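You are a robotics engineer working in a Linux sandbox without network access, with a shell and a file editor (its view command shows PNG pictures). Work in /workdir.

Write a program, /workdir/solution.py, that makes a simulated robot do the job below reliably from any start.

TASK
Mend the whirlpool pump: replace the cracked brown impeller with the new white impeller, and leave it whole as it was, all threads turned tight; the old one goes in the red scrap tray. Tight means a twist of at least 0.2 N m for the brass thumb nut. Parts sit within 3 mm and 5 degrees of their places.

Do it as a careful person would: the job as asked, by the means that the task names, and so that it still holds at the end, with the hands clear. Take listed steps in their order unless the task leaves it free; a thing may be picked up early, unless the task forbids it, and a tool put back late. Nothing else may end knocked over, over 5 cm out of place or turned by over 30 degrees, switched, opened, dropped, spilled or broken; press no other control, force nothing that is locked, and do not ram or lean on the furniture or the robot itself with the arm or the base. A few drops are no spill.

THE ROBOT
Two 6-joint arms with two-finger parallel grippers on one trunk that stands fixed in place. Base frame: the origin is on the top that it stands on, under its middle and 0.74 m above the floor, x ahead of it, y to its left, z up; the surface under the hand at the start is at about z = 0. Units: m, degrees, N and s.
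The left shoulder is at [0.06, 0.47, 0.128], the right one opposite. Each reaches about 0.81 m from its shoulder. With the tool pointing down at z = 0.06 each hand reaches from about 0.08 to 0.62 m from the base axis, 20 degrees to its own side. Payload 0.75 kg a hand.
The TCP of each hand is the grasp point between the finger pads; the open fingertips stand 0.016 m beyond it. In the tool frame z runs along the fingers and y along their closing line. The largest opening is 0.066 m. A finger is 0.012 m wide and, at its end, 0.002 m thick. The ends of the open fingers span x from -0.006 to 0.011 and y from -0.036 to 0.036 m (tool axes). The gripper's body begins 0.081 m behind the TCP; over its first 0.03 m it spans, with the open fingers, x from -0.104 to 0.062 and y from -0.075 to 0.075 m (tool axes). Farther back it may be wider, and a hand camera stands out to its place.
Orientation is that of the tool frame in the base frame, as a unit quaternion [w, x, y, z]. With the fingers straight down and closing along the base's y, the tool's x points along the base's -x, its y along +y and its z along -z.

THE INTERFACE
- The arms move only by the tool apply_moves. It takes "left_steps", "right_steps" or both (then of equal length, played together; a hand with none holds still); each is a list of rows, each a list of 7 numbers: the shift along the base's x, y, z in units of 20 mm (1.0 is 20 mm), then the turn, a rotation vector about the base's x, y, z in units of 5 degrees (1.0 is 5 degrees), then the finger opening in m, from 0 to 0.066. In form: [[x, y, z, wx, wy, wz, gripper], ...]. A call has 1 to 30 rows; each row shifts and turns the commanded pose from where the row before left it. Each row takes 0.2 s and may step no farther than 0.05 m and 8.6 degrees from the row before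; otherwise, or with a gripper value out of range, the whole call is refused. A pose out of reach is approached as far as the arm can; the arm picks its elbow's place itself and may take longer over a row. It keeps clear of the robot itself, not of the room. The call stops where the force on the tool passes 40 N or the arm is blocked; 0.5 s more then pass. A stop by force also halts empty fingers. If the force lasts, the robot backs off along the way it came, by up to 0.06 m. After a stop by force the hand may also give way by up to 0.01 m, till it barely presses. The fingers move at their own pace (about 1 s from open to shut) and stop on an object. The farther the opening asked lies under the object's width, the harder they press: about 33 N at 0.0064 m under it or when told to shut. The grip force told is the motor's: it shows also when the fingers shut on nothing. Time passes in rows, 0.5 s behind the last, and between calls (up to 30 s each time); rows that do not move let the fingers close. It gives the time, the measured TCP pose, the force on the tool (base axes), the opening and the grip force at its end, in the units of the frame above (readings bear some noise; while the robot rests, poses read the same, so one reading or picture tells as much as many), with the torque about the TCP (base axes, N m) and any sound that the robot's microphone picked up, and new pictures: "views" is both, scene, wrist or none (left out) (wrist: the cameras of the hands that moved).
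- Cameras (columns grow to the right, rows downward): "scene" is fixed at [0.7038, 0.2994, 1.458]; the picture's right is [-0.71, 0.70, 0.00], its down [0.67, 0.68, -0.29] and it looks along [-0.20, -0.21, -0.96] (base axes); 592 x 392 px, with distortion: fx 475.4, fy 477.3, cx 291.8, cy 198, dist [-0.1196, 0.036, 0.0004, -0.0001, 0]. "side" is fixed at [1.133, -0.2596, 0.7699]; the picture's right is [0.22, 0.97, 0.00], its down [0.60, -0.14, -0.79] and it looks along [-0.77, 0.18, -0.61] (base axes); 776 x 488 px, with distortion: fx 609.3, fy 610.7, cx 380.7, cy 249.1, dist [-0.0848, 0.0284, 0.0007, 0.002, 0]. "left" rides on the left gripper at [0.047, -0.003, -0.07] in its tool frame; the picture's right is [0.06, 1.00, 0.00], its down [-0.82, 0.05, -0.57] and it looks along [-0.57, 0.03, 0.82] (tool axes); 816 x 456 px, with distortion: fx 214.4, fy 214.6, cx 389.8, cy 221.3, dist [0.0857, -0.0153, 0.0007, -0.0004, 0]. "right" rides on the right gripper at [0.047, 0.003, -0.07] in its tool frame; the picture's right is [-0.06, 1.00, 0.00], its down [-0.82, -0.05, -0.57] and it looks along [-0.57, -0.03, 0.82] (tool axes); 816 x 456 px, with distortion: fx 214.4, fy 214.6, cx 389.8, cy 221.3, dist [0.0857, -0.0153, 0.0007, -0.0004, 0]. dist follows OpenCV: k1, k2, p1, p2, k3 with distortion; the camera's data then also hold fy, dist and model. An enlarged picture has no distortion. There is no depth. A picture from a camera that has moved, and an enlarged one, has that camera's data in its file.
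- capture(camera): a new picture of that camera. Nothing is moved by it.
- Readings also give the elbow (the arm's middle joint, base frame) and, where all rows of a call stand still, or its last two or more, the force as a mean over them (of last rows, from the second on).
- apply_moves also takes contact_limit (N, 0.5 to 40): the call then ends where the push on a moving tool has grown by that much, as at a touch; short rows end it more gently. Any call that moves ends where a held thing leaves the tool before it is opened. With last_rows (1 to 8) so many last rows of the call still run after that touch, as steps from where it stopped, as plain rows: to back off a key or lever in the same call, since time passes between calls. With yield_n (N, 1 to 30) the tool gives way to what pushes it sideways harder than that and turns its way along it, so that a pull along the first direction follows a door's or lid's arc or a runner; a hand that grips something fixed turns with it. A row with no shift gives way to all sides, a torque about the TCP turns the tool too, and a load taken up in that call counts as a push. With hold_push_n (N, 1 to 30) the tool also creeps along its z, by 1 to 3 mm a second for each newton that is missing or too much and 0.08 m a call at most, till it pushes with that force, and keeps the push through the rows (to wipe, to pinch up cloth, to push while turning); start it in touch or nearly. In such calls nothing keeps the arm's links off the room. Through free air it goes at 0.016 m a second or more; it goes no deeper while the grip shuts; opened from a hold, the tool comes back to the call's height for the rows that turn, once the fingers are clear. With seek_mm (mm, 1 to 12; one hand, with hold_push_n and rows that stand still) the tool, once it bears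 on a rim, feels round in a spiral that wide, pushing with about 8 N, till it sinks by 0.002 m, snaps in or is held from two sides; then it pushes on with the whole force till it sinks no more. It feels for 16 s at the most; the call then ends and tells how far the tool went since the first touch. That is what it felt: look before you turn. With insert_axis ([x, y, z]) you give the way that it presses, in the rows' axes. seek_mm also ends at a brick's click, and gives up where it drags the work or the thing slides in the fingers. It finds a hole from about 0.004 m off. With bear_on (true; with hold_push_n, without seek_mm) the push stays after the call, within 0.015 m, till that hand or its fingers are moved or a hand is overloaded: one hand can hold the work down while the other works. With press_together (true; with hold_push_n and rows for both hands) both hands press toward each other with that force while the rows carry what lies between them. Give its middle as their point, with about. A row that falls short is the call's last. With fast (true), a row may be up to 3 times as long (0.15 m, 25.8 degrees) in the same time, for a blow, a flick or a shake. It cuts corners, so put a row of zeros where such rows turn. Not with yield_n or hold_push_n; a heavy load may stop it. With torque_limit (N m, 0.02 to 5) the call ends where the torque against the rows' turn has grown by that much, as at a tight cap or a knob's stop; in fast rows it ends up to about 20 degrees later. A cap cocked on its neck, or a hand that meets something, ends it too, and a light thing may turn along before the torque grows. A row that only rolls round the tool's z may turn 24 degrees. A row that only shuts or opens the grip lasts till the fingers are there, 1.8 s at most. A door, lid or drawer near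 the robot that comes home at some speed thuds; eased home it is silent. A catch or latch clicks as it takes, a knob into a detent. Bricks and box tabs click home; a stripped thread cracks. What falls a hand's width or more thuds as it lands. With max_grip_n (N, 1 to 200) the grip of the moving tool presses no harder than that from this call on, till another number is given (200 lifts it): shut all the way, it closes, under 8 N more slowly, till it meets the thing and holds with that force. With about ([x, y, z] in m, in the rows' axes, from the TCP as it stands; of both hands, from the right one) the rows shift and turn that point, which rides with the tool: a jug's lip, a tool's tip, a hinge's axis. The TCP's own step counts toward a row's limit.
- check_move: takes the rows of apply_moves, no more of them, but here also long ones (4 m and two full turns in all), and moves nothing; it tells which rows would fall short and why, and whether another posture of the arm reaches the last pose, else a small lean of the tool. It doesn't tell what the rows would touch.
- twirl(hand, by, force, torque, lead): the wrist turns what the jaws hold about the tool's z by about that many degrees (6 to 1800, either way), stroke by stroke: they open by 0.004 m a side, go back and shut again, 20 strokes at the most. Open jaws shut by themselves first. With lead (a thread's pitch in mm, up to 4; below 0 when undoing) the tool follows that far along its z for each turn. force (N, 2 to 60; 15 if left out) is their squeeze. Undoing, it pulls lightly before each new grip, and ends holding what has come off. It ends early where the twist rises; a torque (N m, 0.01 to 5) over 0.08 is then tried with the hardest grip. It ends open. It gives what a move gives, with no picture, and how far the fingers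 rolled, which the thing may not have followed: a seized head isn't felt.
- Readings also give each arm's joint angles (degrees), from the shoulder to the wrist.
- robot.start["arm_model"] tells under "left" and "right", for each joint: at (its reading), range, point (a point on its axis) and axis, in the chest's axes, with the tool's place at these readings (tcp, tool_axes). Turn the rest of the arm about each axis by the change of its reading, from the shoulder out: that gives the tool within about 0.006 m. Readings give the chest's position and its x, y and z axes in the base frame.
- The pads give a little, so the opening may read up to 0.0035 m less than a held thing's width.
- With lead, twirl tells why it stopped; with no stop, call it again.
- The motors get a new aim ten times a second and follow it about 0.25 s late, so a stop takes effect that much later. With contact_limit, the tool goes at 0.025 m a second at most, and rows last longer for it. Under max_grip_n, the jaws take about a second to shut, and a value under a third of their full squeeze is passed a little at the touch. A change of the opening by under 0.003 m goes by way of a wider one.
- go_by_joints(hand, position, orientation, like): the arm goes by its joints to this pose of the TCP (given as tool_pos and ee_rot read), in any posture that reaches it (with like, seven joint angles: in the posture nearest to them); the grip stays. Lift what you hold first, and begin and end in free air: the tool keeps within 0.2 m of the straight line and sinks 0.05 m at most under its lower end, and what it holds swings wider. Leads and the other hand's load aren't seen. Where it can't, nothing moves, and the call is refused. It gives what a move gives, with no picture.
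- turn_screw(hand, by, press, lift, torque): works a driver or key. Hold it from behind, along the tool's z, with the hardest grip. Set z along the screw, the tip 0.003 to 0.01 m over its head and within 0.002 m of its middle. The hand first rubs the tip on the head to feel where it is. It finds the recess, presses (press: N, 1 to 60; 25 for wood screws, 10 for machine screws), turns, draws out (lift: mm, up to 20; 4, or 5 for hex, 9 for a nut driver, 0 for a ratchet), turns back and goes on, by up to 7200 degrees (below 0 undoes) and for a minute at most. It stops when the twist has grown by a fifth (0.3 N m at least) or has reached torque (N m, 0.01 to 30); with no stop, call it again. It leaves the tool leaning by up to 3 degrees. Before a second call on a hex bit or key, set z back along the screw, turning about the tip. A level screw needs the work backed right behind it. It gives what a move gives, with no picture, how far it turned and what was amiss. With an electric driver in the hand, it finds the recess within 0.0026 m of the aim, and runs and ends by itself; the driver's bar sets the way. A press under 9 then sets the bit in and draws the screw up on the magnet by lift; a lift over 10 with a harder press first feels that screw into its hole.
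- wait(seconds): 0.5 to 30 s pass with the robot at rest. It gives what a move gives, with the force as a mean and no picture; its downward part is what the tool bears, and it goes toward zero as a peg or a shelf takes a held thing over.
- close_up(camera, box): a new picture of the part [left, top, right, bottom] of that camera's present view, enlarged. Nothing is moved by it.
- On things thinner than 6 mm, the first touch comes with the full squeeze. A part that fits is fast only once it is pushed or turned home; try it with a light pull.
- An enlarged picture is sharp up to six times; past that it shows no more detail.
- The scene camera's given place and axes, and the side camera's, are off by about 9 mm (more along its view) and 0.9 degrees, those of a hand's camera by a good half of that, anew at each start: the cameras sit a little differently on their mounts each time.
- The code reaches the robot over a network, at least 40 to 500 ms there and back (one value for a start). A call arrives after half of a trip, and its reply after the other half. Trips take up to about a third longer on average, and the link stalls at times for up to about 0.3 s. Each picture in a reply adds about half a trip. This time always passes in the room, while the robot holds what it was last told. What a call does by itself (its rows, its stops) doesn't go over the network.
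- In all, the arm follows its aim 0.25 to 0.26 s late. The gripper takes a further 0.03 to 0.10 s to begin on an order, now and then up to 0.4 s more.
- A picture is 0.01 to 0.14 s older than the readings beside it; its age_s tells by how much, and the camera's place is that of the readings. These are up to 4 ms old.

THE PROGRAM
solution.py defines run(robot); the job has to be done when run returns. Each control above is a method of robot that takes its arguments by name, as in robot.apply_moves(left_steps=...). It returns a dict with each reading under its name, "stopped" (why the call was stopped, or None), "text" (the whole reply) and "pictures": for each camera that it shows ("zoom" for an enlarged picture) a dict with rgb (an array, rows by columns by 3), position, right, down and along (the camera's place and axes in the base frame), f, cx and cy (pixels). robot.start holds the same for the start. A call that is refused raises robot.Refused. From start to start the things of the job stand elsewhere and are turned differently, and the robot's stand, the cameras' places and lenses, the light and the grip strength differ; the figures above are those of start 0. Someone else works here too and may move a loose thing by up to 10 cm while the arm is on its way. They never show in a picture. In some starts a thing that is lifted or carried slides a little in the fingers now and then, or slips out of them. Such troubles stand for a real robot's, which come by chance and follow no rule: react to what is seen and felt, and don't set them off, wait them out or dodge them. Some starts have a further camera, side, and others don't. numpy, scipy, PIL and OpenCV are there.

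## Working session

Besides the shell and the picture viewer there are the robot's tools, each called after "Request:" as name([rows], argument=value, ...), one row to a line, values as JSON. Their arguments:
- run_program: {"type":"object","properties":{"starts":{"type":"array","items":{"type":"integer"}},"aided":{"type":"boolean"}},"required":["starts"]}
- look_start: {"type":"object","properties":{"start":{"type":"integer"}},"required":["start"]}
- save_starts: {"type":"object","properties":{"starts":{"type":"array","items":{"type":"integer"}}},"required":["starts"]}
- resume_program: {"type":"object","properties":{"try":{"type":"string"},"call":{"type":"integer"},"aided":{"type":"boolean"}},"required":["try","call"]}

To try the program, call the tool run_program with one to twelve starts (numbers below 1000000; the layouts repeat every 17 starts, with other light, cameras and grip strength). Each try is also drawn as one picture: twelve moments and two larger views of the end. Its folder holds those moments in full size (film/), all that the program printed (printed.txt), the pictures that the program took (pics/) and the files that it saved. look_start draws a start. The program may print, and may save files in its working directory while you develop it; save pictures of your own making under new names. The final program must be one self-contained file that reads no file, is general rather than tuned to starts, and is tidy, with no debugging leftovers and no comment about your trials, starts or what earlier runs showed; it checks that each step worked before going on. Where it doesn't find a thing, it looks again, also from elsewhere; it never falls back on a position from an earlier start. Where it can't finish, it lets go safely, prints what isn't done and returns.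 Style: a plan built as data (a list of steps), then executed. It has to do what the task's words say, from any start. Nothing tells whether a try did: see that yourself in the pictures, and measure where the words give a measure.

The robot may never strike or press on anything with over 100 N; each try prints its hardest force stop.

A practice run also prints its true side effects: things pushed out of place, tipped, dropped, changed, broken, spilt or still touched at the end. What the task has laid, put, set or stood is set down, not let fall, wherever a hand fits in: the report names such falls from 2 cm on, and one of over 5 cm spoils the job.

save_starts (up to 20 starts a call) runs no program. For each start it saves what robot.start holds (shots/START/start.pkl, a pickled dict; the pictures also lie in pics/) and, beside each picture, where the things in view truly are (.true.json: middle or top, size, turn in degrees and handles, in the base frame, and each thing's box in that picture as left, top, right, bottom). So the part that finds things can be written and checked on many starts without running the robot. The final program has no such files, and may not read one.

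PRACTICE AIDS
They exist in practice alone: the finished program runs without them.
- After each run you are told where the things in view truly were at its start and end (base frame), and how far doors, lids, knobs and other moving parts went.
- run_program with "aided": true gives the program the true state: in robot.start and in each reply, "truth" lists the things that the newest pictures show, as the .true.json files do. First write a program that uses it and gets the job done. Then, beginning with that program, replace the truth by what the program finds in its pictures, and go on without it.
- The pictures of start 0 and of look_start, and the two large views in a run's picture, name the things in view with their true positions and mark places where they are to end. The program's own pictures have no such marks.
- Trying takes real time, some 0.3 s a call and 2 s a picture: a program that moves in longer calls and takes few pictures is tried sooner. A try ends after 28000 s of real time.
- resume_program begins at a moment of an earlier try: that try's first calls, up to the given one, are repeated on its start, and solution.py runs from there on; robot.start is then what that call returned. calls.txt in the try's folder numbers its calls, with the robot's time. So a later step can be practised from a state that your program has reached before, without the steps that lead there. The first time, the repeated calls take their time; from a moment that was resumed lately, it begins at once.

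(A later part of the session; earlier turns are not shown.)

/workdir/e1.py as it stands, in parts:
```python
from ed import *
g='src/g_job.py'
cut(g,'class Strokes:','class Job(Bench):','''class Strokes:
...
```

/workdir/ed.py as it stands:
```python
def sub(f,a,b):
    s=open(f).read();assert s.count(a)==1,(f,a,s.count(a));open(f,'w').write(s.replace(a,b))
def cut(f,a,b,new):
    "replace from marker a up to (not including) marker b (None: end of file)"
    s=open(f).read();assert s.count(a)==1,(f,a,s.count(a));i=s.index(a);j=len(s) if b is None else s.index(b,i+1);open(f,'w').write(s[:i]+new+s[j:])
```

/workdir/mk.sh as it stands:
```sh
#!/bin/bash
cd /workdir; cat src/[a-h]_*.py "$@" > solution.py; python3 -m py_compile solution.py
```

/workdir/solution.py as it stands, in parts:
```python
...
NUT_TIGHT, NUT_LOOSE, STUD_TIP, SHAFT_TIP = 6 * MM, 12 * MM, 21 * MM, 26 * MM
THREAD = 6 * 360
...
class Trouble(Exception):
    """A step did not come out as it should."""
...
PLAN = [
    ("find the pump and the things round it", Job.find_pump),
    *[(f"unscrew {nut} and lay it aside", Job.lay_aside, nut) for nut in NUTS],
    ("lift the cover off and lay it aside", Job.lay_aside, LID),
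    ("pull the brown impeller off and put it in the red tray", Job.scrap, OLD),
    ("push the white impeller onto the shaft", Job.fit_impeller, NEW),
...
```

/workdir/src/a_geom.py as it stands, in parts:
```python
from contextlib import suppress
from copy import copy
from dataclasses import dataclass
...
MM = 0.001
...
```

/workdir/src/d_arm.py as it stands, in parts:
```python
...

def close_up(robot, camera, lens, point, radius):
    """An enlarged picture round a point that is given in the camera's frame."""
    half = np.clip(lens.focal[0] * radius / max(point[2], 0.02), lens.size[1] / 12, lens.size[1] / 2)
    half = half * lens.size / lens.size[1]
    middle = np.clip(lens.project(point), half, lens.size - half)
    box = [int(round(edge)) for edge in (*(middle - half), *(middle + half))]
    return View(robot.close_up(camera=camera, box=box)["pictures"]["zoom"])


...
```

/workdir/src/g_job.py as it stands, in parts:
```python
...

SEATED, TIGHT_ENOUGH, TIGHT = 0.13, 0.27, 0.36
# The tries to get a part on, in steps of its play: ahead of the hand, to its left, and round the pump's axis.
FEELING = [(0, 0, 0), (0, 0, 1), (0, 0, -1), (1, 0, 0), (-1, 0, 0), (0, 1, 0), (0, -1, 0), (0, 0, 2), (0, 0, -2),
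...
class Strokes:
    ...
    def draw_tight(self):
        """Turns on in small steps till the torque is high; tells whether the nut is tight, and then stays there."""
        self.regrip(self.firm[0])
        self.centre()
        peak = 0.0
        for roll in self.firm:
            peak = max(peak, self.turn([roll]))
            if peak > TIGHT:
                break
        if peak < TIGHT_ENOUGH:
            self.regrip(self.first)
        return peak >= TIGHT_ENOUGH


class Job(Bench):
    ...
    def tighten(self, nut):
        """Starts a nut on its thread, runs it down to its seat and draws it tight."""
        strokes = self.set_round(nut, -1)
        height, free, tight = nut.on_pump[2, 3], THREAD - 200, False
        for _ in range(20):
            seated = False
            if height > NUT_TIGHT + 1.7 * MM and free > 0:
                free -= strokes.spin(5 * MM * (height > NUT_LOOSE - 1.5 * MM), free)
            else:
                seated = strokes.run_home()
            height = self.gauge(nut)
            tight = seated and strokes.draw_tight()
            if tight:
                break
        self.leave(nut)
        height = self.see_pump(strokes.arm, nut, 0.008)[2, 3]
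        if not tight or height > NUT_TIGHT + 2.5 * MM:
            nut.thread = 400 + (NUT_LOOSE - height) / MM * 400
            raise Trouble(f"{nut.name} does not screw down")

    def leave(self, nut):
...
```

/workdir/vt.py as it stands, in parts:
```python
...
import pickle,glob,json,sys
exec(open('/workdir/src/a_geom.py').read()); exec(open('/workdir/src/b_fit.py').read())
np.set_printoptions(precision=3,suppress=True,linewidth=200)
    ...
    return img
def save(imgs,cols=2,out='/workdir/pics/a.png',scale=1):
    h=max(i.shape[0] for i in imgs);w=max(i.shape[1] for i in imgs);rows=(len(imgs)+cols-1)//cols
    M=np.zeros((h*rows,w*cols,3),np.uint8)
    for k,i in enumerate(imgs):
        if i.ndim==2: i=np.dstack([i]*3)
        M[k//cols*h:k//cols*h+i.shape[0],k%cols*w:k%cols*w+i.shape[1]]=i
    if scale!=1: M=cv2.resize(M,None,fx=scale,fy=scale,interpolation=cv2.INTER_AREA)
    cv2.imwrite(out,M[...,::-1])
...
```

```bash
cd /workdir && python3 - <<'E'
from ed import *
sub('src/a_geom.py','''from contextlib import suppress
''','''"""Mends the whirlpool pump: opens it, swaps the cracked impeller for the new one and screws it shut again.

The steps are listed in PLAN, at the end of this file. The scene camera shows roughly where things are; the hand cameras
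measure them exactly, by laying the edges of their shapes on the pictures. Each step checks its result, and is taken up
again after a trouble.
"""

from contextlib import suppress
''')
g='src/g_job.py'
sub(g,'''        """Turns on in small steps till the torque is high; tells whether the nut is tight, and then stays there."""''',
'''        """Turns on in small steps till the torque is high, and gives its peak. If that is enough, the hand stays."""''')
sub(g,'''        return peak >= TIGHT_ENOUGH
''','''        return peak
''')
sub(g,'''        height, free, tight = nut.on_pump[2, 3], THREAD - 200, False
''','''        height, free, torque = nut.on_pump[2, 3], THREAD - 200, 0.0
''')
sub(g,'''            tight = seated and strokes.draw_tight()
            if tight:
                break
''','''            torque = strokes.draw_tight() if seated else 0.0
            if torque >= TIGHT_ENOUGH:
                break
''')
sub(g,'''        if not tight or height > NUT_TIGHT + 2.5 * MM:
            nut.thread = 400 + (NUT_LOOSE - height) / MM * 400
            raise Trouble(f"{nut.name} does not screw down")
''','''        if torque < TIGHT_ENOUGH or height > NUT_TIGHT + 2.5 * MM:
            nut.thread = 400 + (NUT_LOOSE - height) / MM * 400
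            raise Trouble(f"{nut.name} does not screw down")
        print(f"  {nut.name} is tight at {torque:.2f} N m")
''')
sub(g,'''SEATED, TIGHT_ENOUGH, TIGHT = 0.13, 0.27, 0.36
''','''# The torques (N m) at which a nut counts as seated, as safely tight, and as fully tight.
SEATED, TIGHT_ENOUGH, TIGHT = 0.13, 0.27, 0.36
''')
E
./mk.sh; awk 'length>120{print FILENAME": "FNR": "length}' solution.py; export OMP_NUM_THREADS=1; python3 fake.py 3; mkdir -p bak/src11; cp src/*.py bak/src11; md5sum solution.py; tail -5 solution.py
```

```text
3 1409s calls 620 pics 248 cpu 59 Tr0/275 Gfir:r0,30c2 P(0.09,-0.21) Tr0/305 Gsec:r0,-75c3 P(-0.03,-0.18) Tr5/255 Gthi:r10,-30c5 P(0.18,-0.24) Gcov:l20,0c9 P(-0.21,0.12) Gbro:l10,0c3 P(0.07,0.16) Gwhi:r10,-15c3 Gcov:l20,0c6 Gfir:r0,0c1 Tr0/275 Gsec:r0,0c1 Tr0/305 Gthi:r10,0c7 Tr5/255 ['  the first nut is tight at 0.60 N m', '  the second nut is tight at 0.60 N m', '  the third nut is tight at 0.60 N m']
82d4740f5ecf8c6b8492fecbb5e1d220  solution.py
        if not carry_out(job, *step):
            carry_out(job, Job.give_up)
            print("Not done:", "; ".join(title for title, *_ in PLAN[number:]))
            return
    print("The pump is mended.")
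```

Request:
run_program(starts=[1008,1013,1009,1017])

```text
start 1008: the program ran to its end; ended at 1942 s after 1052 calls; force stops 0; side effects: none; picture: runs/040_start1008/film.png
truly, at the start (base frame, m): pump motor middle [0.379, 0.065, 0.081], turned 125.0 degrees; pump cover middle [0.38, 0.065, 0.167], turned 125.0 degrees; new white impeller middle [0.515, -0.139, 0.02], turned -85.0 degrees; brass thumb nut middle [0.315, 0.021, 0.16], turned 125.0 degrees; brass thumb nut middle [0.443, 0.02, 0.16], turned 125.0 degrees; brass thumb nut middle [0.36, 0.141, 0.16], turned 125.0 degrees; cracked brown impeller middle [0.379, 0.065, 0.155], turned 125.0 degrees; scrap top [0.049, 0.231, 0.004], turned 141.0 degrees; pump leaflet middle [0.403, -0.331, 0.133], turned 136.0 degrees; yellow t-shirt middle [0.277, -0.573, 0.034]; red scrap tray middle [0.049, 0.231, 0.015], turned 141.0 degrees
truly, at the end (base frame, m): pump motor middle [0.379, 0.065, 0.081], turned 125.0 degrees; pump cover middle [0.38, 0.064, 0.167], turned 124.0 degrees; new white impeller middle [0.379, 0.065, 0.155], turned -56.0 degrees; brass thumb nut middle [0.315, 0.021, 0.16], turned 44.0 degrees; brass thumb nut middle [0.443, 0.02, 0.16], turned -20.0 degrees; brass thumb nut middle [0.36, 0.14, 0.16], turned -39.0 degrees; cracked brown impeller middle [0.051, 0.233, 0.02], turned 81.0 degrees; scrap top [0.049, 0.231, 0.004], turned 141.0 degrees; pump leaflet middle [0.403, -0.331, 0.133], turned 136.0 degrees; yellow t-shirt middle [0.277, -0.573, 0.034]
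find the pump and the things round it
unscrew the first nut and lay it aside
unscrew the second nut and lay it aside
unscrew the third nut and lay it aside
lift the cover off and lay it aside
pull the brown impeller off and put it in the red tray
push the white impeller onto the shaft
put the cover back
screw the first nut on tight
  the first nut is tight at 0.42 N m
screw the second nut on tight
  the second nut is tight at 0.43 N m
screw the third nut on tight
  the third nut is tight at 0.40 N m
take the hands away
The pump is mended.

start 1013: the program ran to its end; ended at 1401 s after 987 calls; force stops 0; side effects: none; picture: runs/040_start1013/film.png
truly, at the start (base frame, m): pump motor middle [0.337, 0.067, 0.081], turned 112.0 degrees; pump cover middle [0.337, 0.067, 0.167], turned 112.0 degrees; new white impeller middle [0.513, -0.134, 0.02], turned -141.0 degrees; brass thumb nut middle [0.265, 0.038, 0.16], turned 112.0 degrees; brass thumb nut middle [0.389, 0.009, 0.16], turned 112.0 degrees; brass thumb nut middle [0.334, 0.145, 0.16], turned 112.0 degrees; cracked brown impeller middle [0.337, 0.067, 0.155], turned 112.0 degrees; scrap top [0.041, 0.21, 0.004], turned 156.0 degrees; red scrap tray middle [0.041, 0.21, 0.015], turned 156.0 degrees; green spares tray middle [0.521, -0.176, 0.007], turned 132.0 degrees; pump leaflet middle [0.443, -0.39, 0.133], turned 134.0 degrees
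truly, at the end (base frame, m): pump motor middle [0.337, 0.067, 0.081], turned 112.0 degrees; pump cover middle [0.336, 0.068, 0.167], turned 112.0 degrees; new white impeller middle [0.337, 0.067, 0.155], turned -127.0 degrees; brass thumb nut middle [0.264, 0.038, 0.16], turned -57.0 degrees; brass thumb nut middle [0.389, 0.009, 0.16], turned 102.0 degrees; brass thumb nut middle [0.334, 0.145, 0.16], turned -76.0 degrees; cracked brown impeller middle [0.038, 0.218, 0.02], turned 73.0 degrees; scrap top [0.041, 0.209, 0.004], turned 156.0 degrees; pump leaflet middle [0.443, -0.39, 0.133], turned 134.0 degrees; yellow t-shirt middle [0.277, -0.573, 0.034]
find the pump and the things round it
unscrew the first nut and lay it aside
unscrew the second nut and lay it aside
unscrew the third nut and lay it aside
lift the cover off and lay it aside
pull the brown impeller off and put it in the red tray
push the white impeller onto the shaft
put the cover back
screw the first nut on tight
  the first nut is tight at 0.38 N m
screw the second nut on tight
  the second nut is tight at 0.39 N m
screw the third nut on tight
  the third nut is tight at 0.38 N m
take the hands away
The pump is mended.

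start 1009: the simulator could not run this start; take another

start 1017: the program ran to its end; ended at 1513 s after 965 calls; force stops 0; side effects: none; picture: runs/040_start1017/film.png
truly, at the start (base frame, m): pump motor middle [0.174, -0.099, 0.081], turned 126.0 degrees; pump cover middle [0.174, -0.099, 0.167], turned 126.0 degrees; new white impeller middle [0.561, -0.07, 0.016], turned 133.0 degrees; brass thumb nut middle [0.111, -0.145, 0.16], turned 126.0 degrees; brass thumb nut middle [0.238, -0.143, 0.16], turned 126.0 degrees; brass thumb nut middle [0.152, -0.024, 0.16], turned 126.0 degrees; cracked brown impeller middle [0.174, -0.099, 0.155], turned 126.0 degrees; scrap top [0.383, 0.039, 0.004], turned 138.0 degrees; pump leaflet middle [0.395, -0.424, 0.133], turned 140.0 degrees; green spares tray middle [0.511, -0.254, 0.007], turned 134.0 degrees; red scrap tray middle [0.383, 0.039, 0.015], turned 138.0 degrees
truly, at the end (base frame, m): pump motor middle [0.174, -0.099, 0.081], turned 126.0 degrees; pump cover middle [0.175, -0.098, 0.167], turned 126.0 degrees; new white impeller middle [0.174, -0.099, 0.155], turned -173.0 degrees; brass thumb nut middle [0.111, -0.145, 0.16], turned -52.0 degrees; brass thumb nut middle [0.238, -0.143, 0.16], turned -37.0 degrees; brass thumb nut middle [0.152, -0.024, 0.16], turned 177.0 degrees; cracked brown impeller middle [0.389, 0.032, 0.02], turned 99.0 degrees; scrap top [0.384, 0.039, 0.004], turned 138.0 degrees; pump leaflet middle [0.395, -0.424, 0.133], turned 140.0 degrees; yellow t-shirt middle [0.277, -0.644, 0.034]
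find the pump and the things round it
unscrew the first nut and lay it aside
unscrew the second nut and lay it aside
unscrew the third nut and lay it aside
lift the cover off and lay it aside
pull the brown impeller off and put it in the red tray
push the white impeller onto the shaft
put the cover back
screw the first nut on tight
  the first nut is tight at 0.44 N m
screw the second nut on tight
  the second nut is tight at 0.38 N m
screw the third nut on tight
  the third nut is tight at 0.40 N m
take the hands away
The pump is mended.
```

View /workdir/runs/040_start1008/film.png

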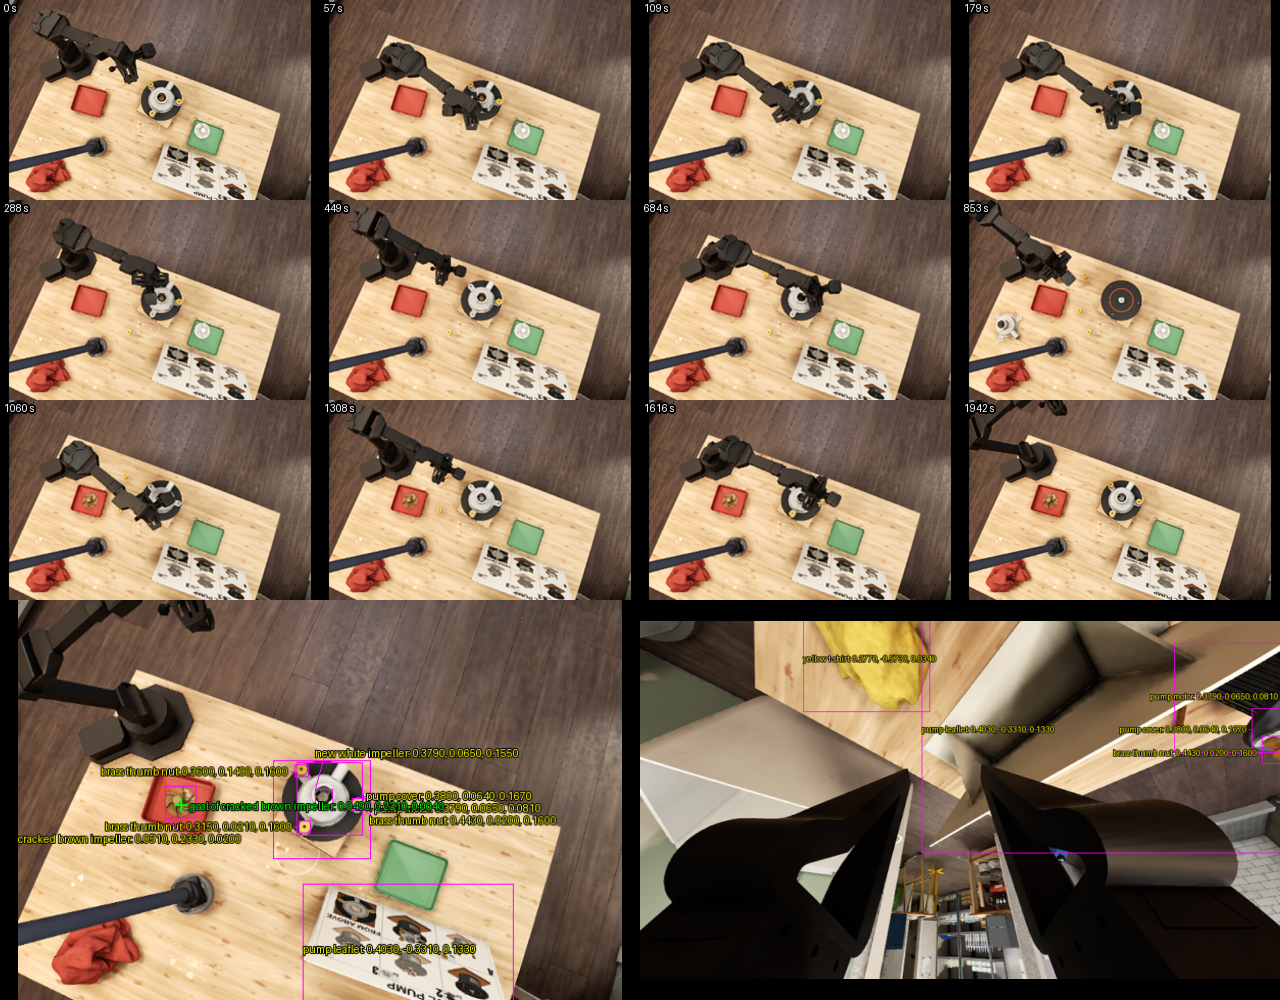

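```bash
cd /workdir && ls runs/040* | head -30; ls runs/040_start1008/film; ls runs/040_start1009 2>/dev/null && cat runs/040_start1009/printed.txt
```

```text
runs/040_start1008:
calls.txt
film
film.png
pics
printed.txt
solution.py

runs/040_start1013:
calls.txt
film
film.png
pics
printed.txt
solution.py

runs/040_start1017:
calls.txt
film
film.png
pics
printed.txt
solution.py
00_0s.png
01_57s.png
02_109s.png
03_179s.png
04_288s.png
05_449s.png
06_684s.png
07_853s.png
08_1060s.png
09_1308s.png
10_1616s.png
11_1942s.png
```

Request:
run_program(starts=[1003,1004,1006,1007,1026,1010,1012,1011])

```text
start 1003: the program ran to its end; ended at 1636 s after 897 calls; force stops 0; side effects: none; picture: runs/041_start1003/film.png
truly, at the start (base frame, m): pump motor middle [0.295, 0.034, 0.081], turned 119.0 degrees; pump cover middle [0.295, 0.034, 0.167], turned 119.0 degrees; new white impeller middle [0.561, -0.096, 0.016], turned -178.0 degrees; brass thumb nut middle [0.227, -0.004, 0.16], turned 119.0 degrees; brass thumb nut middle [0.354, -0.017, 0.16], turned 119.0 degrees; brass thumb nut middle [0.283, 0.111, 0.16], turned 119.0 degrees; cracked brown impeller middle [0.295, 0.034, 0.155], turned 119.0 degrees; scrap top [0.098, 0.16, 0.004], turned 150.0 degrees; red scrap tray middle [0.098, 0.16, 0.015], turned 150.0 degrees; pump leaflet middle [0.378, -0.398, 0.133], turned 140.0 degrees; green spares tray middle [0.516, -0.248, 0.007], turned 135.0 degrees
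truly, at the end (base frame, m): pump motor middle [0.295, 0.032, 0.081], turned 119.0 degrees; pump cover middle [0.296, 0.032, 0.167], turned 119.0 degrees; new white impeller middle [0.295, 0.032, 0.155], turned 179.0 degrees; brass thumb nut middle [0.227, -0.005, 0.16], turned -71.0 degrees; brass thumb nut middle [0.354, -0.019, 0.16], turned 39.0 degrees; brass thumb nut middle [0.284, 0.109, 0.16], turned -44.0 degrees; cracked brown impeller middle [0.098, 0.161, 0.02], turned 92.0 degrees; scrap top [0.098, 0.16, 0.004], turned 150.0 degrees; pump leaflet middle [0.378, -0.398, 0.133], turned 140.0 degrees; yellow t-shirt middle [0.277, -0.644, 0.034]
find the pump and the things round it
unscrew the first nut and lay it aside
unscrew the second nut and lay it aside
unscrew the third nut and lay it aside
lift the cover off and lay it aside
pull the brown impeller off and put it in the red tray
push the white impeller onto the shaft
put the cover back
screw the first nut on tight
  the first nut is tight at 0.37 N m
screw the second nut on tight
  the second nut is tight at 0.38 N m
screw the third nut on tight
  the third nut is tight at 0.37 N m
take the hands away
The pump is mended.

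start 1004: the program ran to its end; ended at 1638 s after 997 calls; force stops 0; side effects: none; picture: runs/041_start1004/film.png
truly, at the start (base frame, m): pump motor middle [0.313, 0.068, 0.081], turned 121.0 degrees; pump cover middle [0.313, 0.068, 0.167], turned 121.0 degrees; new white impeller middle [0.489, -0.131, 0.02], turned -72.0 degrees; brass thumb nut middle [0.246, 0.027, 0.16], turned 121.0 degrees; brass thumb nut middle [0.374, 0.019, 0.16], turned 121.0 degrees; brass thumb nut middle [0.298, 0.144, 0.16], turned 121.0 degrees; cracked brown impeller middle [0.313, 0.068, 0.155], turned 121.0 degrees; scrap top [0.067, 0.193, 0.004], turned 126.0 degrees; green spares tray middle [0.469, -0.146, 0.007], turned 129.0 degrees; pump leaflet middle [0.368, -0.354, 0.133], turned 128.0 degrees; red scrap tray middle [0.067, 0.193, 0.015], turned 126.0 degrees
truly, at the end (base frame, m): pump motor middle [0.313, 0.068, 0.081], turned 121.0 degrees; pump cover middle [0.314, 0.069, 0.167], turned 121.0 degrees; new white impeller middle [0.313, 0.068, 0.155], turned -58.0 degrees; brass thumb nut middle [0.246, 0.027, 0.16], turned 54.0 degrees; brass thumb nut middle [0.374, 0.019, 0.16], turned -49.0 degrees; brass thumb nut middle [0.298, 0.144, 0.16], turned -34.0 degrees; cracked brown impeller middle [0.056, 0.184, 0.02], turned 80.0 degrees; scrap top [0.056, 0.186, 0.004], turned 119.0 degrees; pump leaflet middle [0.368, -0.354, 0.133], turned 128.0 degrees; yellow t-shirt middle [0.277, -0.573, 0.034]
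find the pump and the things round it
unscrew the first nut and lay it aside
  the first nut slipped out of the fingers
unscrew the second nut and lay it aside
unscrew the third nut and lay it aside
lift the cover off and lay it aside
pull the brown impeller off and put it in the red tray
push the white impeller onto the shaft
put the cover back
screw the first nut on tight
  the first nut is tight at 0.44 N m
screw the second nut on tight
  the second nut is tight at 0.34 N m
screw the third nut on tight
  the third nut is tight at 0.38 N m
take the hands away
The pump is mended.

start 1006: the program ran to its end; ended at 1870 s after 1008 calls; force stops 0; side effects: none; picture: runs/041_start1006/film.png
truly, at the start (base frame, m): pump motor middle [0.242, -0.046, 0.081], turned -170.0 degrees; pump cover middle [0.242, -0.045, 0.167], turned -170.0 degrees; new white impeller middle [0.475, -0.101, 0.016], turned 38.0 degrees; brass thumb nut middle [0.256, -0.122, 0.16], turned -170.0 degrees; brass thumb nut middle [0.309, -0.006, 0.16], turned -170.0 degrees; brass thumb nut middle [0.165, -0.032, 0.16], turned -170.0 degrees; cracked brown impeller middle [0.242, -0.046, 0.155], turned -170.0 degrees; scrap top [0.066, 0.158, 0.004], turned 151.0 degrees; red scrap tray middle [0.066, 0.158, 0.015], turned 151.0 degrees; green spares tray middle [0.516, -0.248, 0.007], turned 135.0 degrees; pump leaflet middle [0.435, -0.459, 0.133], turned 129.0 degrees
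truly, at the end (base frame, m): pump motor middle [0.242, -0.046, 0.081], turned -170.0 degrees; pump cover middle [0.242, -0.046, 0.167], turned -170.0 degrees; new white impeller middle [0.242, -0.046, 0.155], turned 70.0 degrees; brass thumb nut middle [0.256, -0.122, 0.16], turned 13.0 degrees; brass thumb nut middle [0.309, -0.006, 0.16], turned 46.0 degrees; brass thumb nut middle [0.165, -0.032, 0.16], turned 106.0 degrees; cracked brown impeller middle [0.071, 0.158, 0.02], turned 171.0 degrees; scrap top [0.066, 0.158, 0.004], turned 151.0 degrees; pump leaflet middle [0.435, -0.459, 0.133], turned 129.0 degrees; yellow t-shirt middle [0.277, -0.644, 0.034]; green spares tray middle [0.516, -0.248, 0.007], turned 135.0 degrees
find the pump and the things round it
unscrew the first nut and lay it aside
unscrew the second nut and lay it aside
unscrew the third nut and lay it aside
lift the cover off and lay it aside
pull the brown impeller off and put it in the red tray
push the white impeller onto the shaft
put the cover back
screw the first nut on tight
  the first nut is tight at 0.38 N m
screw the second nut on tight
  the second nut slipped out of the fingers
  the second nut is tight at 0.37 N m
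screw the third nut on tight
  the third nut is tight at 0.40 N m
take the hands away
The pump is mended.

start 1007: the program ran to its end; ended at 1729 s after 928 calls; force stops 0; side effects: none; picture: runs/041_start1007/film.png
truly, at the start (base frame, m): pump motor middle [0.166, 0.075, 0.081], turned -94.0 degrees; pump cover middle [0.166, 0.075, 0.167], turned -94.0 degrees; new white impeller middle [0.192, 0.267, 0.02], turned -64.0 degrees; brass thumb nut middle [0.244, 0.07, 0.16], turned -94.0 degrees; brass thumb nut middle [0.144, 0.15, 0.16], turned -94.0 degrees; brass thumb nut middle [0.135, 0.004, 0.16], turned -94.0 degrees; cracked brown impeller middle [0.166, 0.075, 0.155], turned -94.0 degrees; scrap top [0.208, -0.276, 0.004], turned -77.0 degrees; pump leaflet middle [0.395, 0.332, 0.133], turned -88.0 degrees; green spares tray middle [0.195, 0.293, 0.007], turned -88.0 degrees; red scrap tray middle [0.208, -0.276, 0.015], turned -77.0 degrees; red t-shirt middle [0.62, -0.381, 0.034]
truly, at the end (base frame, m): pump motor middle [0.167, 0.075, 0.081], turned -93.0 degrees; pump cover middle [0.166, 0.076, 0.167], turned -93.0 degrees; new white impeller middle [0.167, 0.075, 0.155], turned -92.0 degrees; brass thumb nut middle [0.244, 0.071, 0.16], turned -53.0 degrees; brass thumb nut middle [0.144, 0.15, 0.16], turned 83.0 degrees; brass thumb nut middle [0.136, 0.004, 0.16], turned 101.0 degrees; cracked brown impeller middle [0.208, -0.274, 0.02], turned -116.0 degrees; scrap top [0.208, -0.275, 0.004], turned -77.0 degrees; pump leaflet middle [0.395, 0.332, 0.133], turned -88.0 degrees; red scrap tray middle [0.208, -0.275, 0.015], turned -77.0 degrees; green spares tray middle [0.195, 0.293, 0.007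], turned -88.0 degrees; yellow t-shirt middle [0.61, 0.401, 0.034]; red t-shirt middle [0.62, -0.381, 0.034]
find the pump and the things round it
unscrew the first nut and lay it aside
unscrew the second nut and lay it aside
unscrew the third nut and lay it aside
lift the cover off and lay it aside
pull the brown impeller off and put it in the red tray
push the white impeller onto the shaft
put the cover back
screw the first nut on tight
  the first nut is tight at 0.38 N m
screw the second nut on tight
  the second nut is tight at 0.50 N m
screw the third nut on tight
  the third nut is tight at 0.42 N m
take the hands away
The pump is mended.

start 1026: the simulator could not run this start; take another

start 1010: the program ran to its end; ended at 1690 s after 967 calls; force stops 0; side effects: none; picture: runs/041_start1010/film.png
truly, at the start (base frame, m): pump motor middle [0.32, 0.042, 0.081], turned 97.0 degrees; pump cover middle [0.32, 0.042, 0.167], turned 97.0 degrees; new white impeller middle [0.488, -0.08, 0.016], turned -160.0 degrees; brass thumb nut middle [0.242, 0.032, 0.16], turned 97.0 degrees; brass thumb nut middle [0.355, -0.028, 0.16], turned 97.0 degrees; brass thumb nut middle [0.337, 0.118, 0.16], turned 97.0 degrees; cracked brown impeller middle [0.32, 0.042, 0.155], turned 97.0 degrees; scrap top [0.089, 0.145, 0.004], turned 129.0 degrees; red scrap tray middle [0.089, 0.145, 0.015], turned 129.0 degrees; green spares tray middle [0.535, -0.271, 0.007], turned 127.0 degrees; pump leaflet middle [0.373, -0.451, 0.133], turned 131.0 degrees
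truly, at the end (base frame, m): pump motor middle [0.32, 0.042, 0.081], turned 97.0 degrees; pump cover middle [0.321, 0.043, 0.167], turned 97.0 degrees; new white impeller middle [0.32, 0.042, 0.155], turned -142.0 degrees; brass thumb nut middle [0.242, 0.033, 0.16], turned -86.0 degrees; brass thumb nut middle [0.355, -0.027, 0.16], turned -63.0 degrees; brass thumb nut middle [0.337, 0.118, 0.16], turned -77.0 degrees; cracked brown impeller middle [0.089, 0.145, 0.02], turned 70.0 degrees; scrap top [0.089, 0.144, 0.004], turned 129.0 degrees; pump leaflet middle [0.373, -0.451, 0.133], turned 131.0 degrees; yellow t-shirt middle [0.277, -0.644, 0.034]
find the pump and the things round it
unscrew the first nut and lay it aside
unscrew the second nut and lay it aside
unscrew the third nut and lay it aside
lift the cover off and lay it aside
pull the brown impeller off and put it in the red tray
push the white impeller onto the shaft
put the cover back
screw the first nut on tight
  the first nut is tight at 0.34 N m
screw the second nut on tight
  the second nut is tight at 0.41 N m
screw the third nut on tight
  the third nut is tight at 0.38 N m
take the hands away
The pump is mended.

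start 1012: the program ran to its end; ended at 1668 s after 1134 calls; force stops 0; side effects: none; picture: runs/041_start1012/film.png
truly, at the start (base frame, m): pump motor middle [0.234, -0.069, 0.081], turned 177.0 degrees; pump cover middle [0.234, -0.068, 0.167], turned 177.0 degrees; new white impeller middle [0.517, -0.246, 0.02], turned -14.0 degrees; brass thumb nut middle [0.23, -0.147, 0.16], turned 177.0 degrees; brass thumb nut middle [0.308, -0.046, 0.16], turned 177.0 degrees; brass thumb nut middle [0.162, -0.039, 0.16], turned 177.0 degrees; cracked brown impeller middle [0.234, -0.069, 0.155], turned 177.0 degrees; scrap top [0.099, 0.185, 0.004], turned 168.0 degrees; pump leaflet middle [0.414, -0.407, 0.133], turned 129.0 degrees; red scrap tray middle [0.099, 0.185, 0.015], turned 168.0 degrees; green spares tray middle [0.524, -0.21, 0.007], turned 129.0 degrees
truly, at the end (base frame, m): pump motor middle [0.234, -0.07, 0.081], turned 177.0 degrees; pump cover middle [0.233, -0.07, 0.167], turned 177.0 degrees; new white impeller middle [0.234, -0.07, 0.155], turned 58.0 degrees; brass thumb nut middle [0.23, -0.148, 0.16], turned 151.0 degrees; brass thumb nut middle [0.308, -0.047, 0.16], turned 91.0 degrees; brass thumb nut middle [0.162, -0.04, 0.16], turned -171.0 degrees; cracked brown impeller middle [0.095, 0.187, 0.02], turned 169.0 degrees; scrap top [0.099, 0.184, 0.004], turned 168.0 degrees; pump leaflet middle [0.414, -0.407, 0.133], turned 129.0 degrees; yellow t-shirt middle [0.277, -0.573, 0.034]
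find the pump and the things round it
unscrew the first nut and lay it aside
unscrew the second nut and lay it aside
unscrew the third nut and lay it aside
lift the cover off and lay it aside
pull the brown impeller off and put it in the red tray
push the white impeller onto the shaft
put the cover back
  the cover slipped out of the fingers
screw the first nut on tight
  the first nut is not where it should be
  the first nut is tight at 0.41 N m
screw the second nut on tight
  the second nut is tight at 0.37 N m
screw the third nut on tight
  the third nut is tight at 0.38 N m
take the hands away
The pump is mended.

start 1011: the program ran to its end; ended at 1543 s after 954 calls; force stops 0; side effects: none; picture: runs/041_start1011/film.png
truly, at the start (base frame, m): pump motor middle [0.301, -0.052, 0.081], turned -178.0 degrees; pump cover middle [0.301, -0.052, 0.167], turned -178.0 degrees; new white impeller middle [0.486, -0.253, 0.02], turned -139.0 degrees; brass thumb nut middle [0.304, -0.13, 0.16], turned -178.0 degrees; brass thumb nut middle [0.373, -0.022, 0.16], turned -178.0 degrees; brass thumb nut middle [0.227, -0.029, 0.16], turned -178.0 degrees; cracked brown impeller middle [0.301, -0.052, 0.155], turned -178.0 degrees; scrap top [0.104, 0.15, 0.004], turned 154.0 degrees; pump leaflet middle [0.428, -0.457, 0.133], turned 142.0 degrees; green spares tray middle [0.516, -0.248, 0.007], turned 135.0 degrees
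truly, at the end (base frame, m): pump motor middle [0.303, -0.054, 0.081], turned -179.0 degrees; pump cover middle [0.304, -0.053, 0.167], turned -179.0 degrees; new white impeller middle [0.303, -0.054, 0.155], turned -118.0 degrees; brass thumb nut middle [0.304, -0.132, 0.16], turned -14.0 degrees; brass thumb nut middle [0.376, -0.026, 0.16], turned 80.0 degrees; brass thumb nut middle [0.229, -0.029, 0.16], turned 1.0 degrees; cracked brown impeller middle [0.11, 0.154, 0.02], turned -147.0 degrees; scrap top [0.104, 0.151, 0.004], turned 154.0 degrees; pump leaflet middle [0.428, -0.457, 0.133], turned 142.0 degrees; yellow t-shirt middle [0.277, -0.644, 0.034]
find the pump and the things round it
unscrew the first nut and lay it aside
unscrew the second nut and lay it aside
unscrew the third nut and lay it aside
lift the cover off and lay it aside
pull the brown impeller off and put it in the red tray
push the white impeller onto the shaft
put the cover back
screw the first nut on tight
  the first nut is tight at 0.40 N m
screw the second nut on tight
  the second nut is tight at 0.37 N m
screw the third nut on tight
  the third nut is tight at 0.44 N m
take the hands away
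The pump is mended.
```

```bash
cd /workdir && md5sum solution.py runs/04[01]*/solution.py | awk '{print $1}' | sort | uniq -c; ls runs | tail -12; ls -d runs/*_start* | awk -F'start' '$2%17==6{print}'
```

```text
     11 82d4740f5ecf8c6b8492fecbb5e1d220
039_start186
039_start189
040_start1008
040_start1013
040_start1017
041_start1003
041_start1004
041_start1006
041_start1007
041_start1010
041_start1011
041_start1012
runs/011_start23
runs/018_start6
runs/020_start6
runs/021_start6
runs/022_start6
runs/029_start159
runs/030_start159
runs/031_start159
```

View /workdir/runs/041_start1012/film.png

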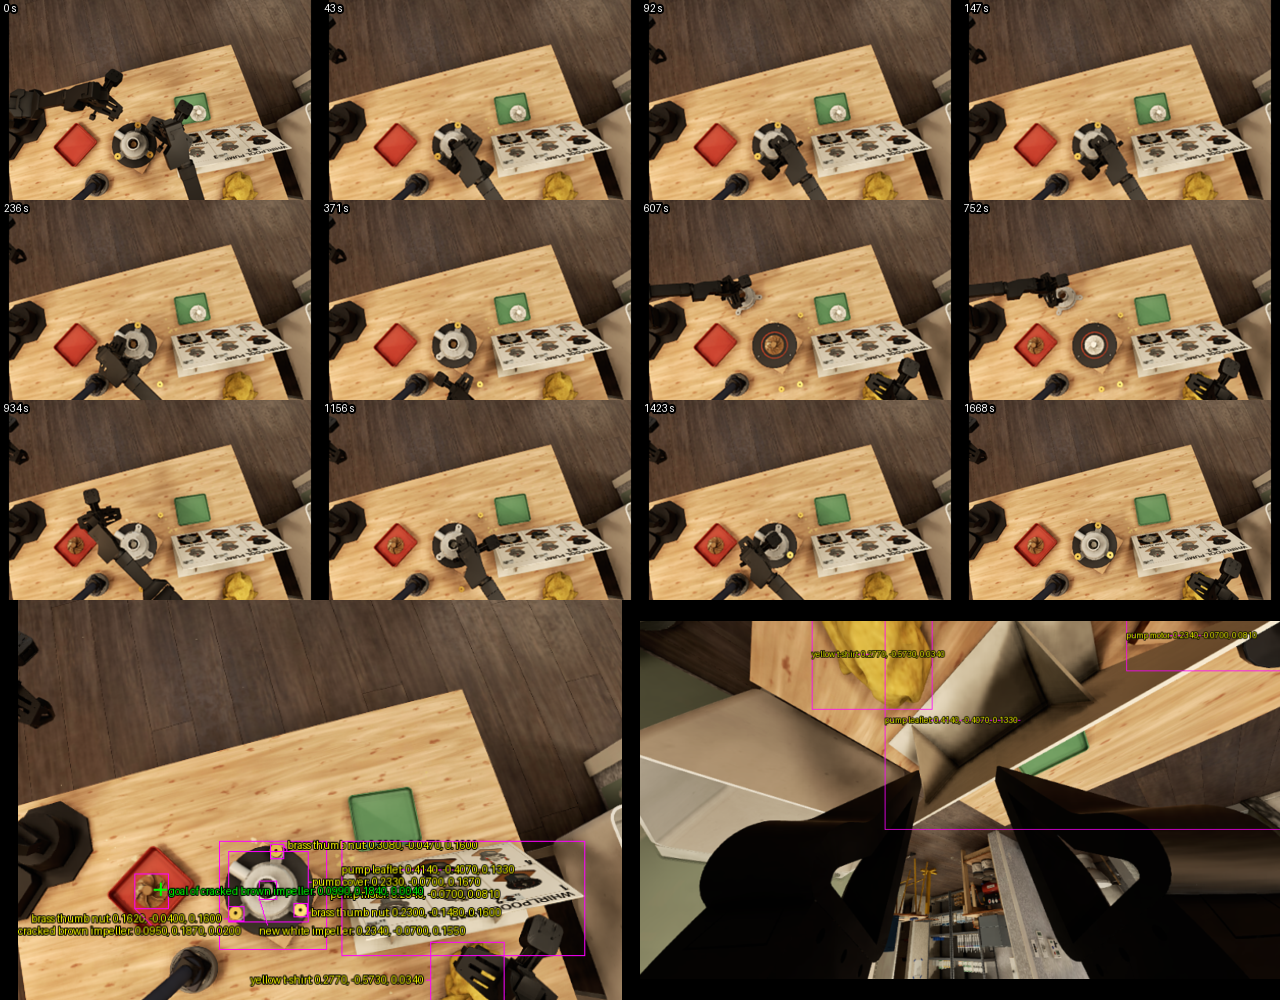

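View /workdir/runs/041_start1004/film.png

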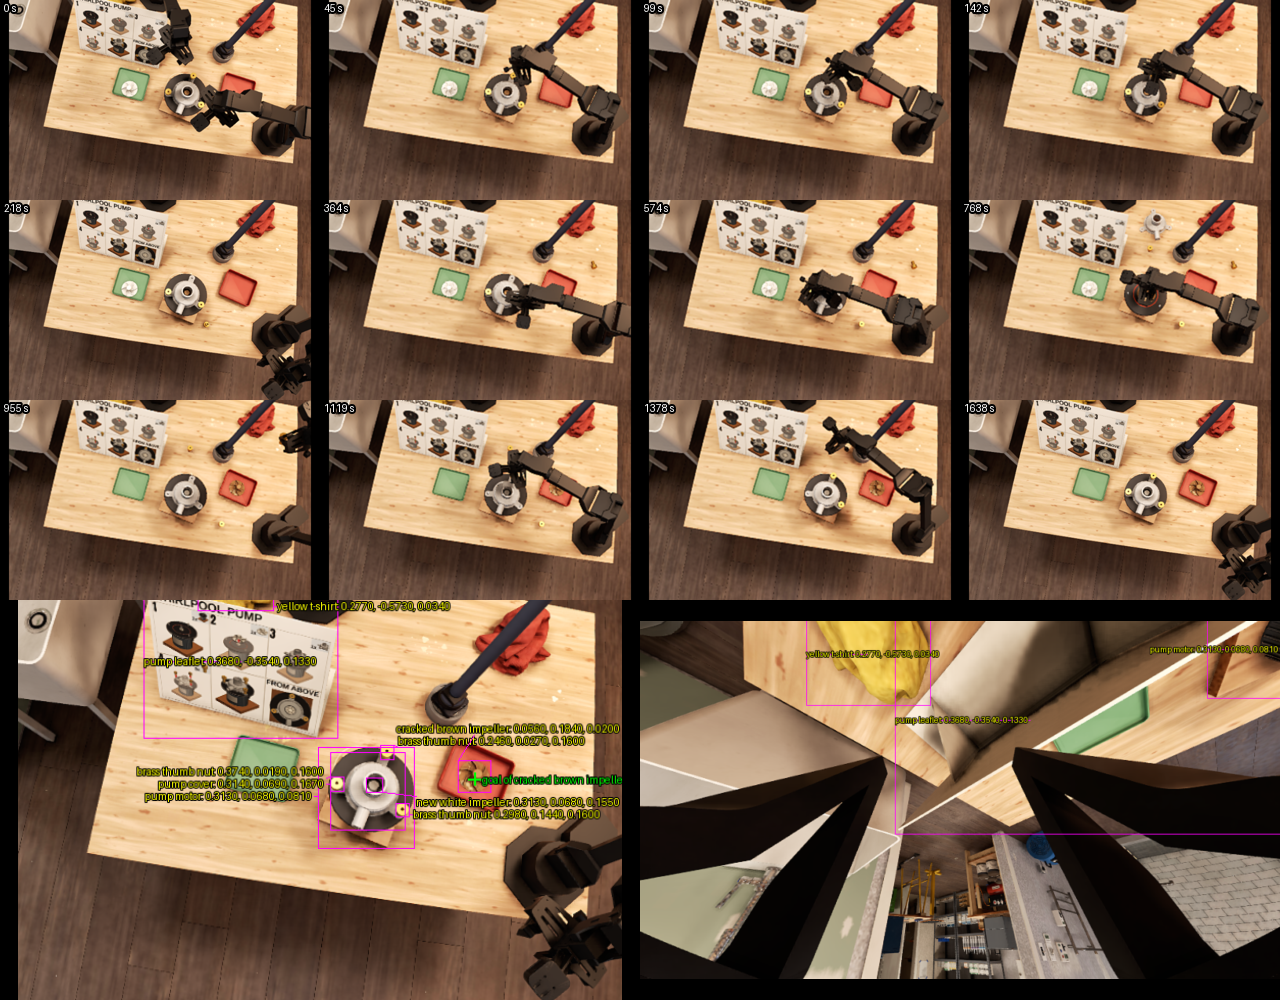

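Request:
save_starts(starts=[1009,1026])

```text
start 1009: the simulator could not run this start; take another
start 1026: the simulator could not run this start; take another
```

```bash
cd /workdir && cat > t49.py <<'E'
import sys,glob,re,cv2,numpy as np
# t49.py RUN t0 t1 [cols] [scale]: the program's pictures between two times, without the enlarged ones
run,t0,t1=sys.argv[1],float(sys.argv[2]),float(sys.argv[3]);cols=int(sys.argv[4]) if sys.argv[4:] else 4;sc=float(sys.argv[5]) if sys.argv[5:] else .42
calls=[l.split() for l in open(f'runs/{run}/calls.txt')];P=[c for c in calls if c[3] in('capture','close_up')]
F=sorted([f for f in glob.glob(f'runs/{run}/pics/*.png') if '/000_' not in f],key=lambda f:int(f.split('/')[-1].split('_')[0]));assert len(F)==len(P),(len(F),len(P))
ims=[]
for c,f in zip(P,F):
    if t0<=float(c[1])<=t1 and (c[3]=='capture' or sys.argv[6:]):
        im=cv2.resize(cv2.imread(f),(int(816*sc),int(456*sc)),interpolation=cv2.INTER_AREA);cv2.putText(im,f"{c[0]} {c[1]}s {f.split('_')[-1][:-4]}",(3,14),0,.45,(255,255,0),1);ims.append(im)
print(len(ims));h,w=ims[0].shape[:2];M=np.zeros((h*-(-len(ims)//cols),w*cols,3),np.uint8)
for k,i in enumerate(ims): M[k//cols*h:k//cols*h+h,k%cols*w:k%cols*w+w]=i
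cv2.imwrite('pics/a.png',M)
E
python3 t49.py 041_start1004 170 340; cp pics/a.png pics/b.png; python3 t49.py 041_start1012 850 1060
```

```text
25
31
```

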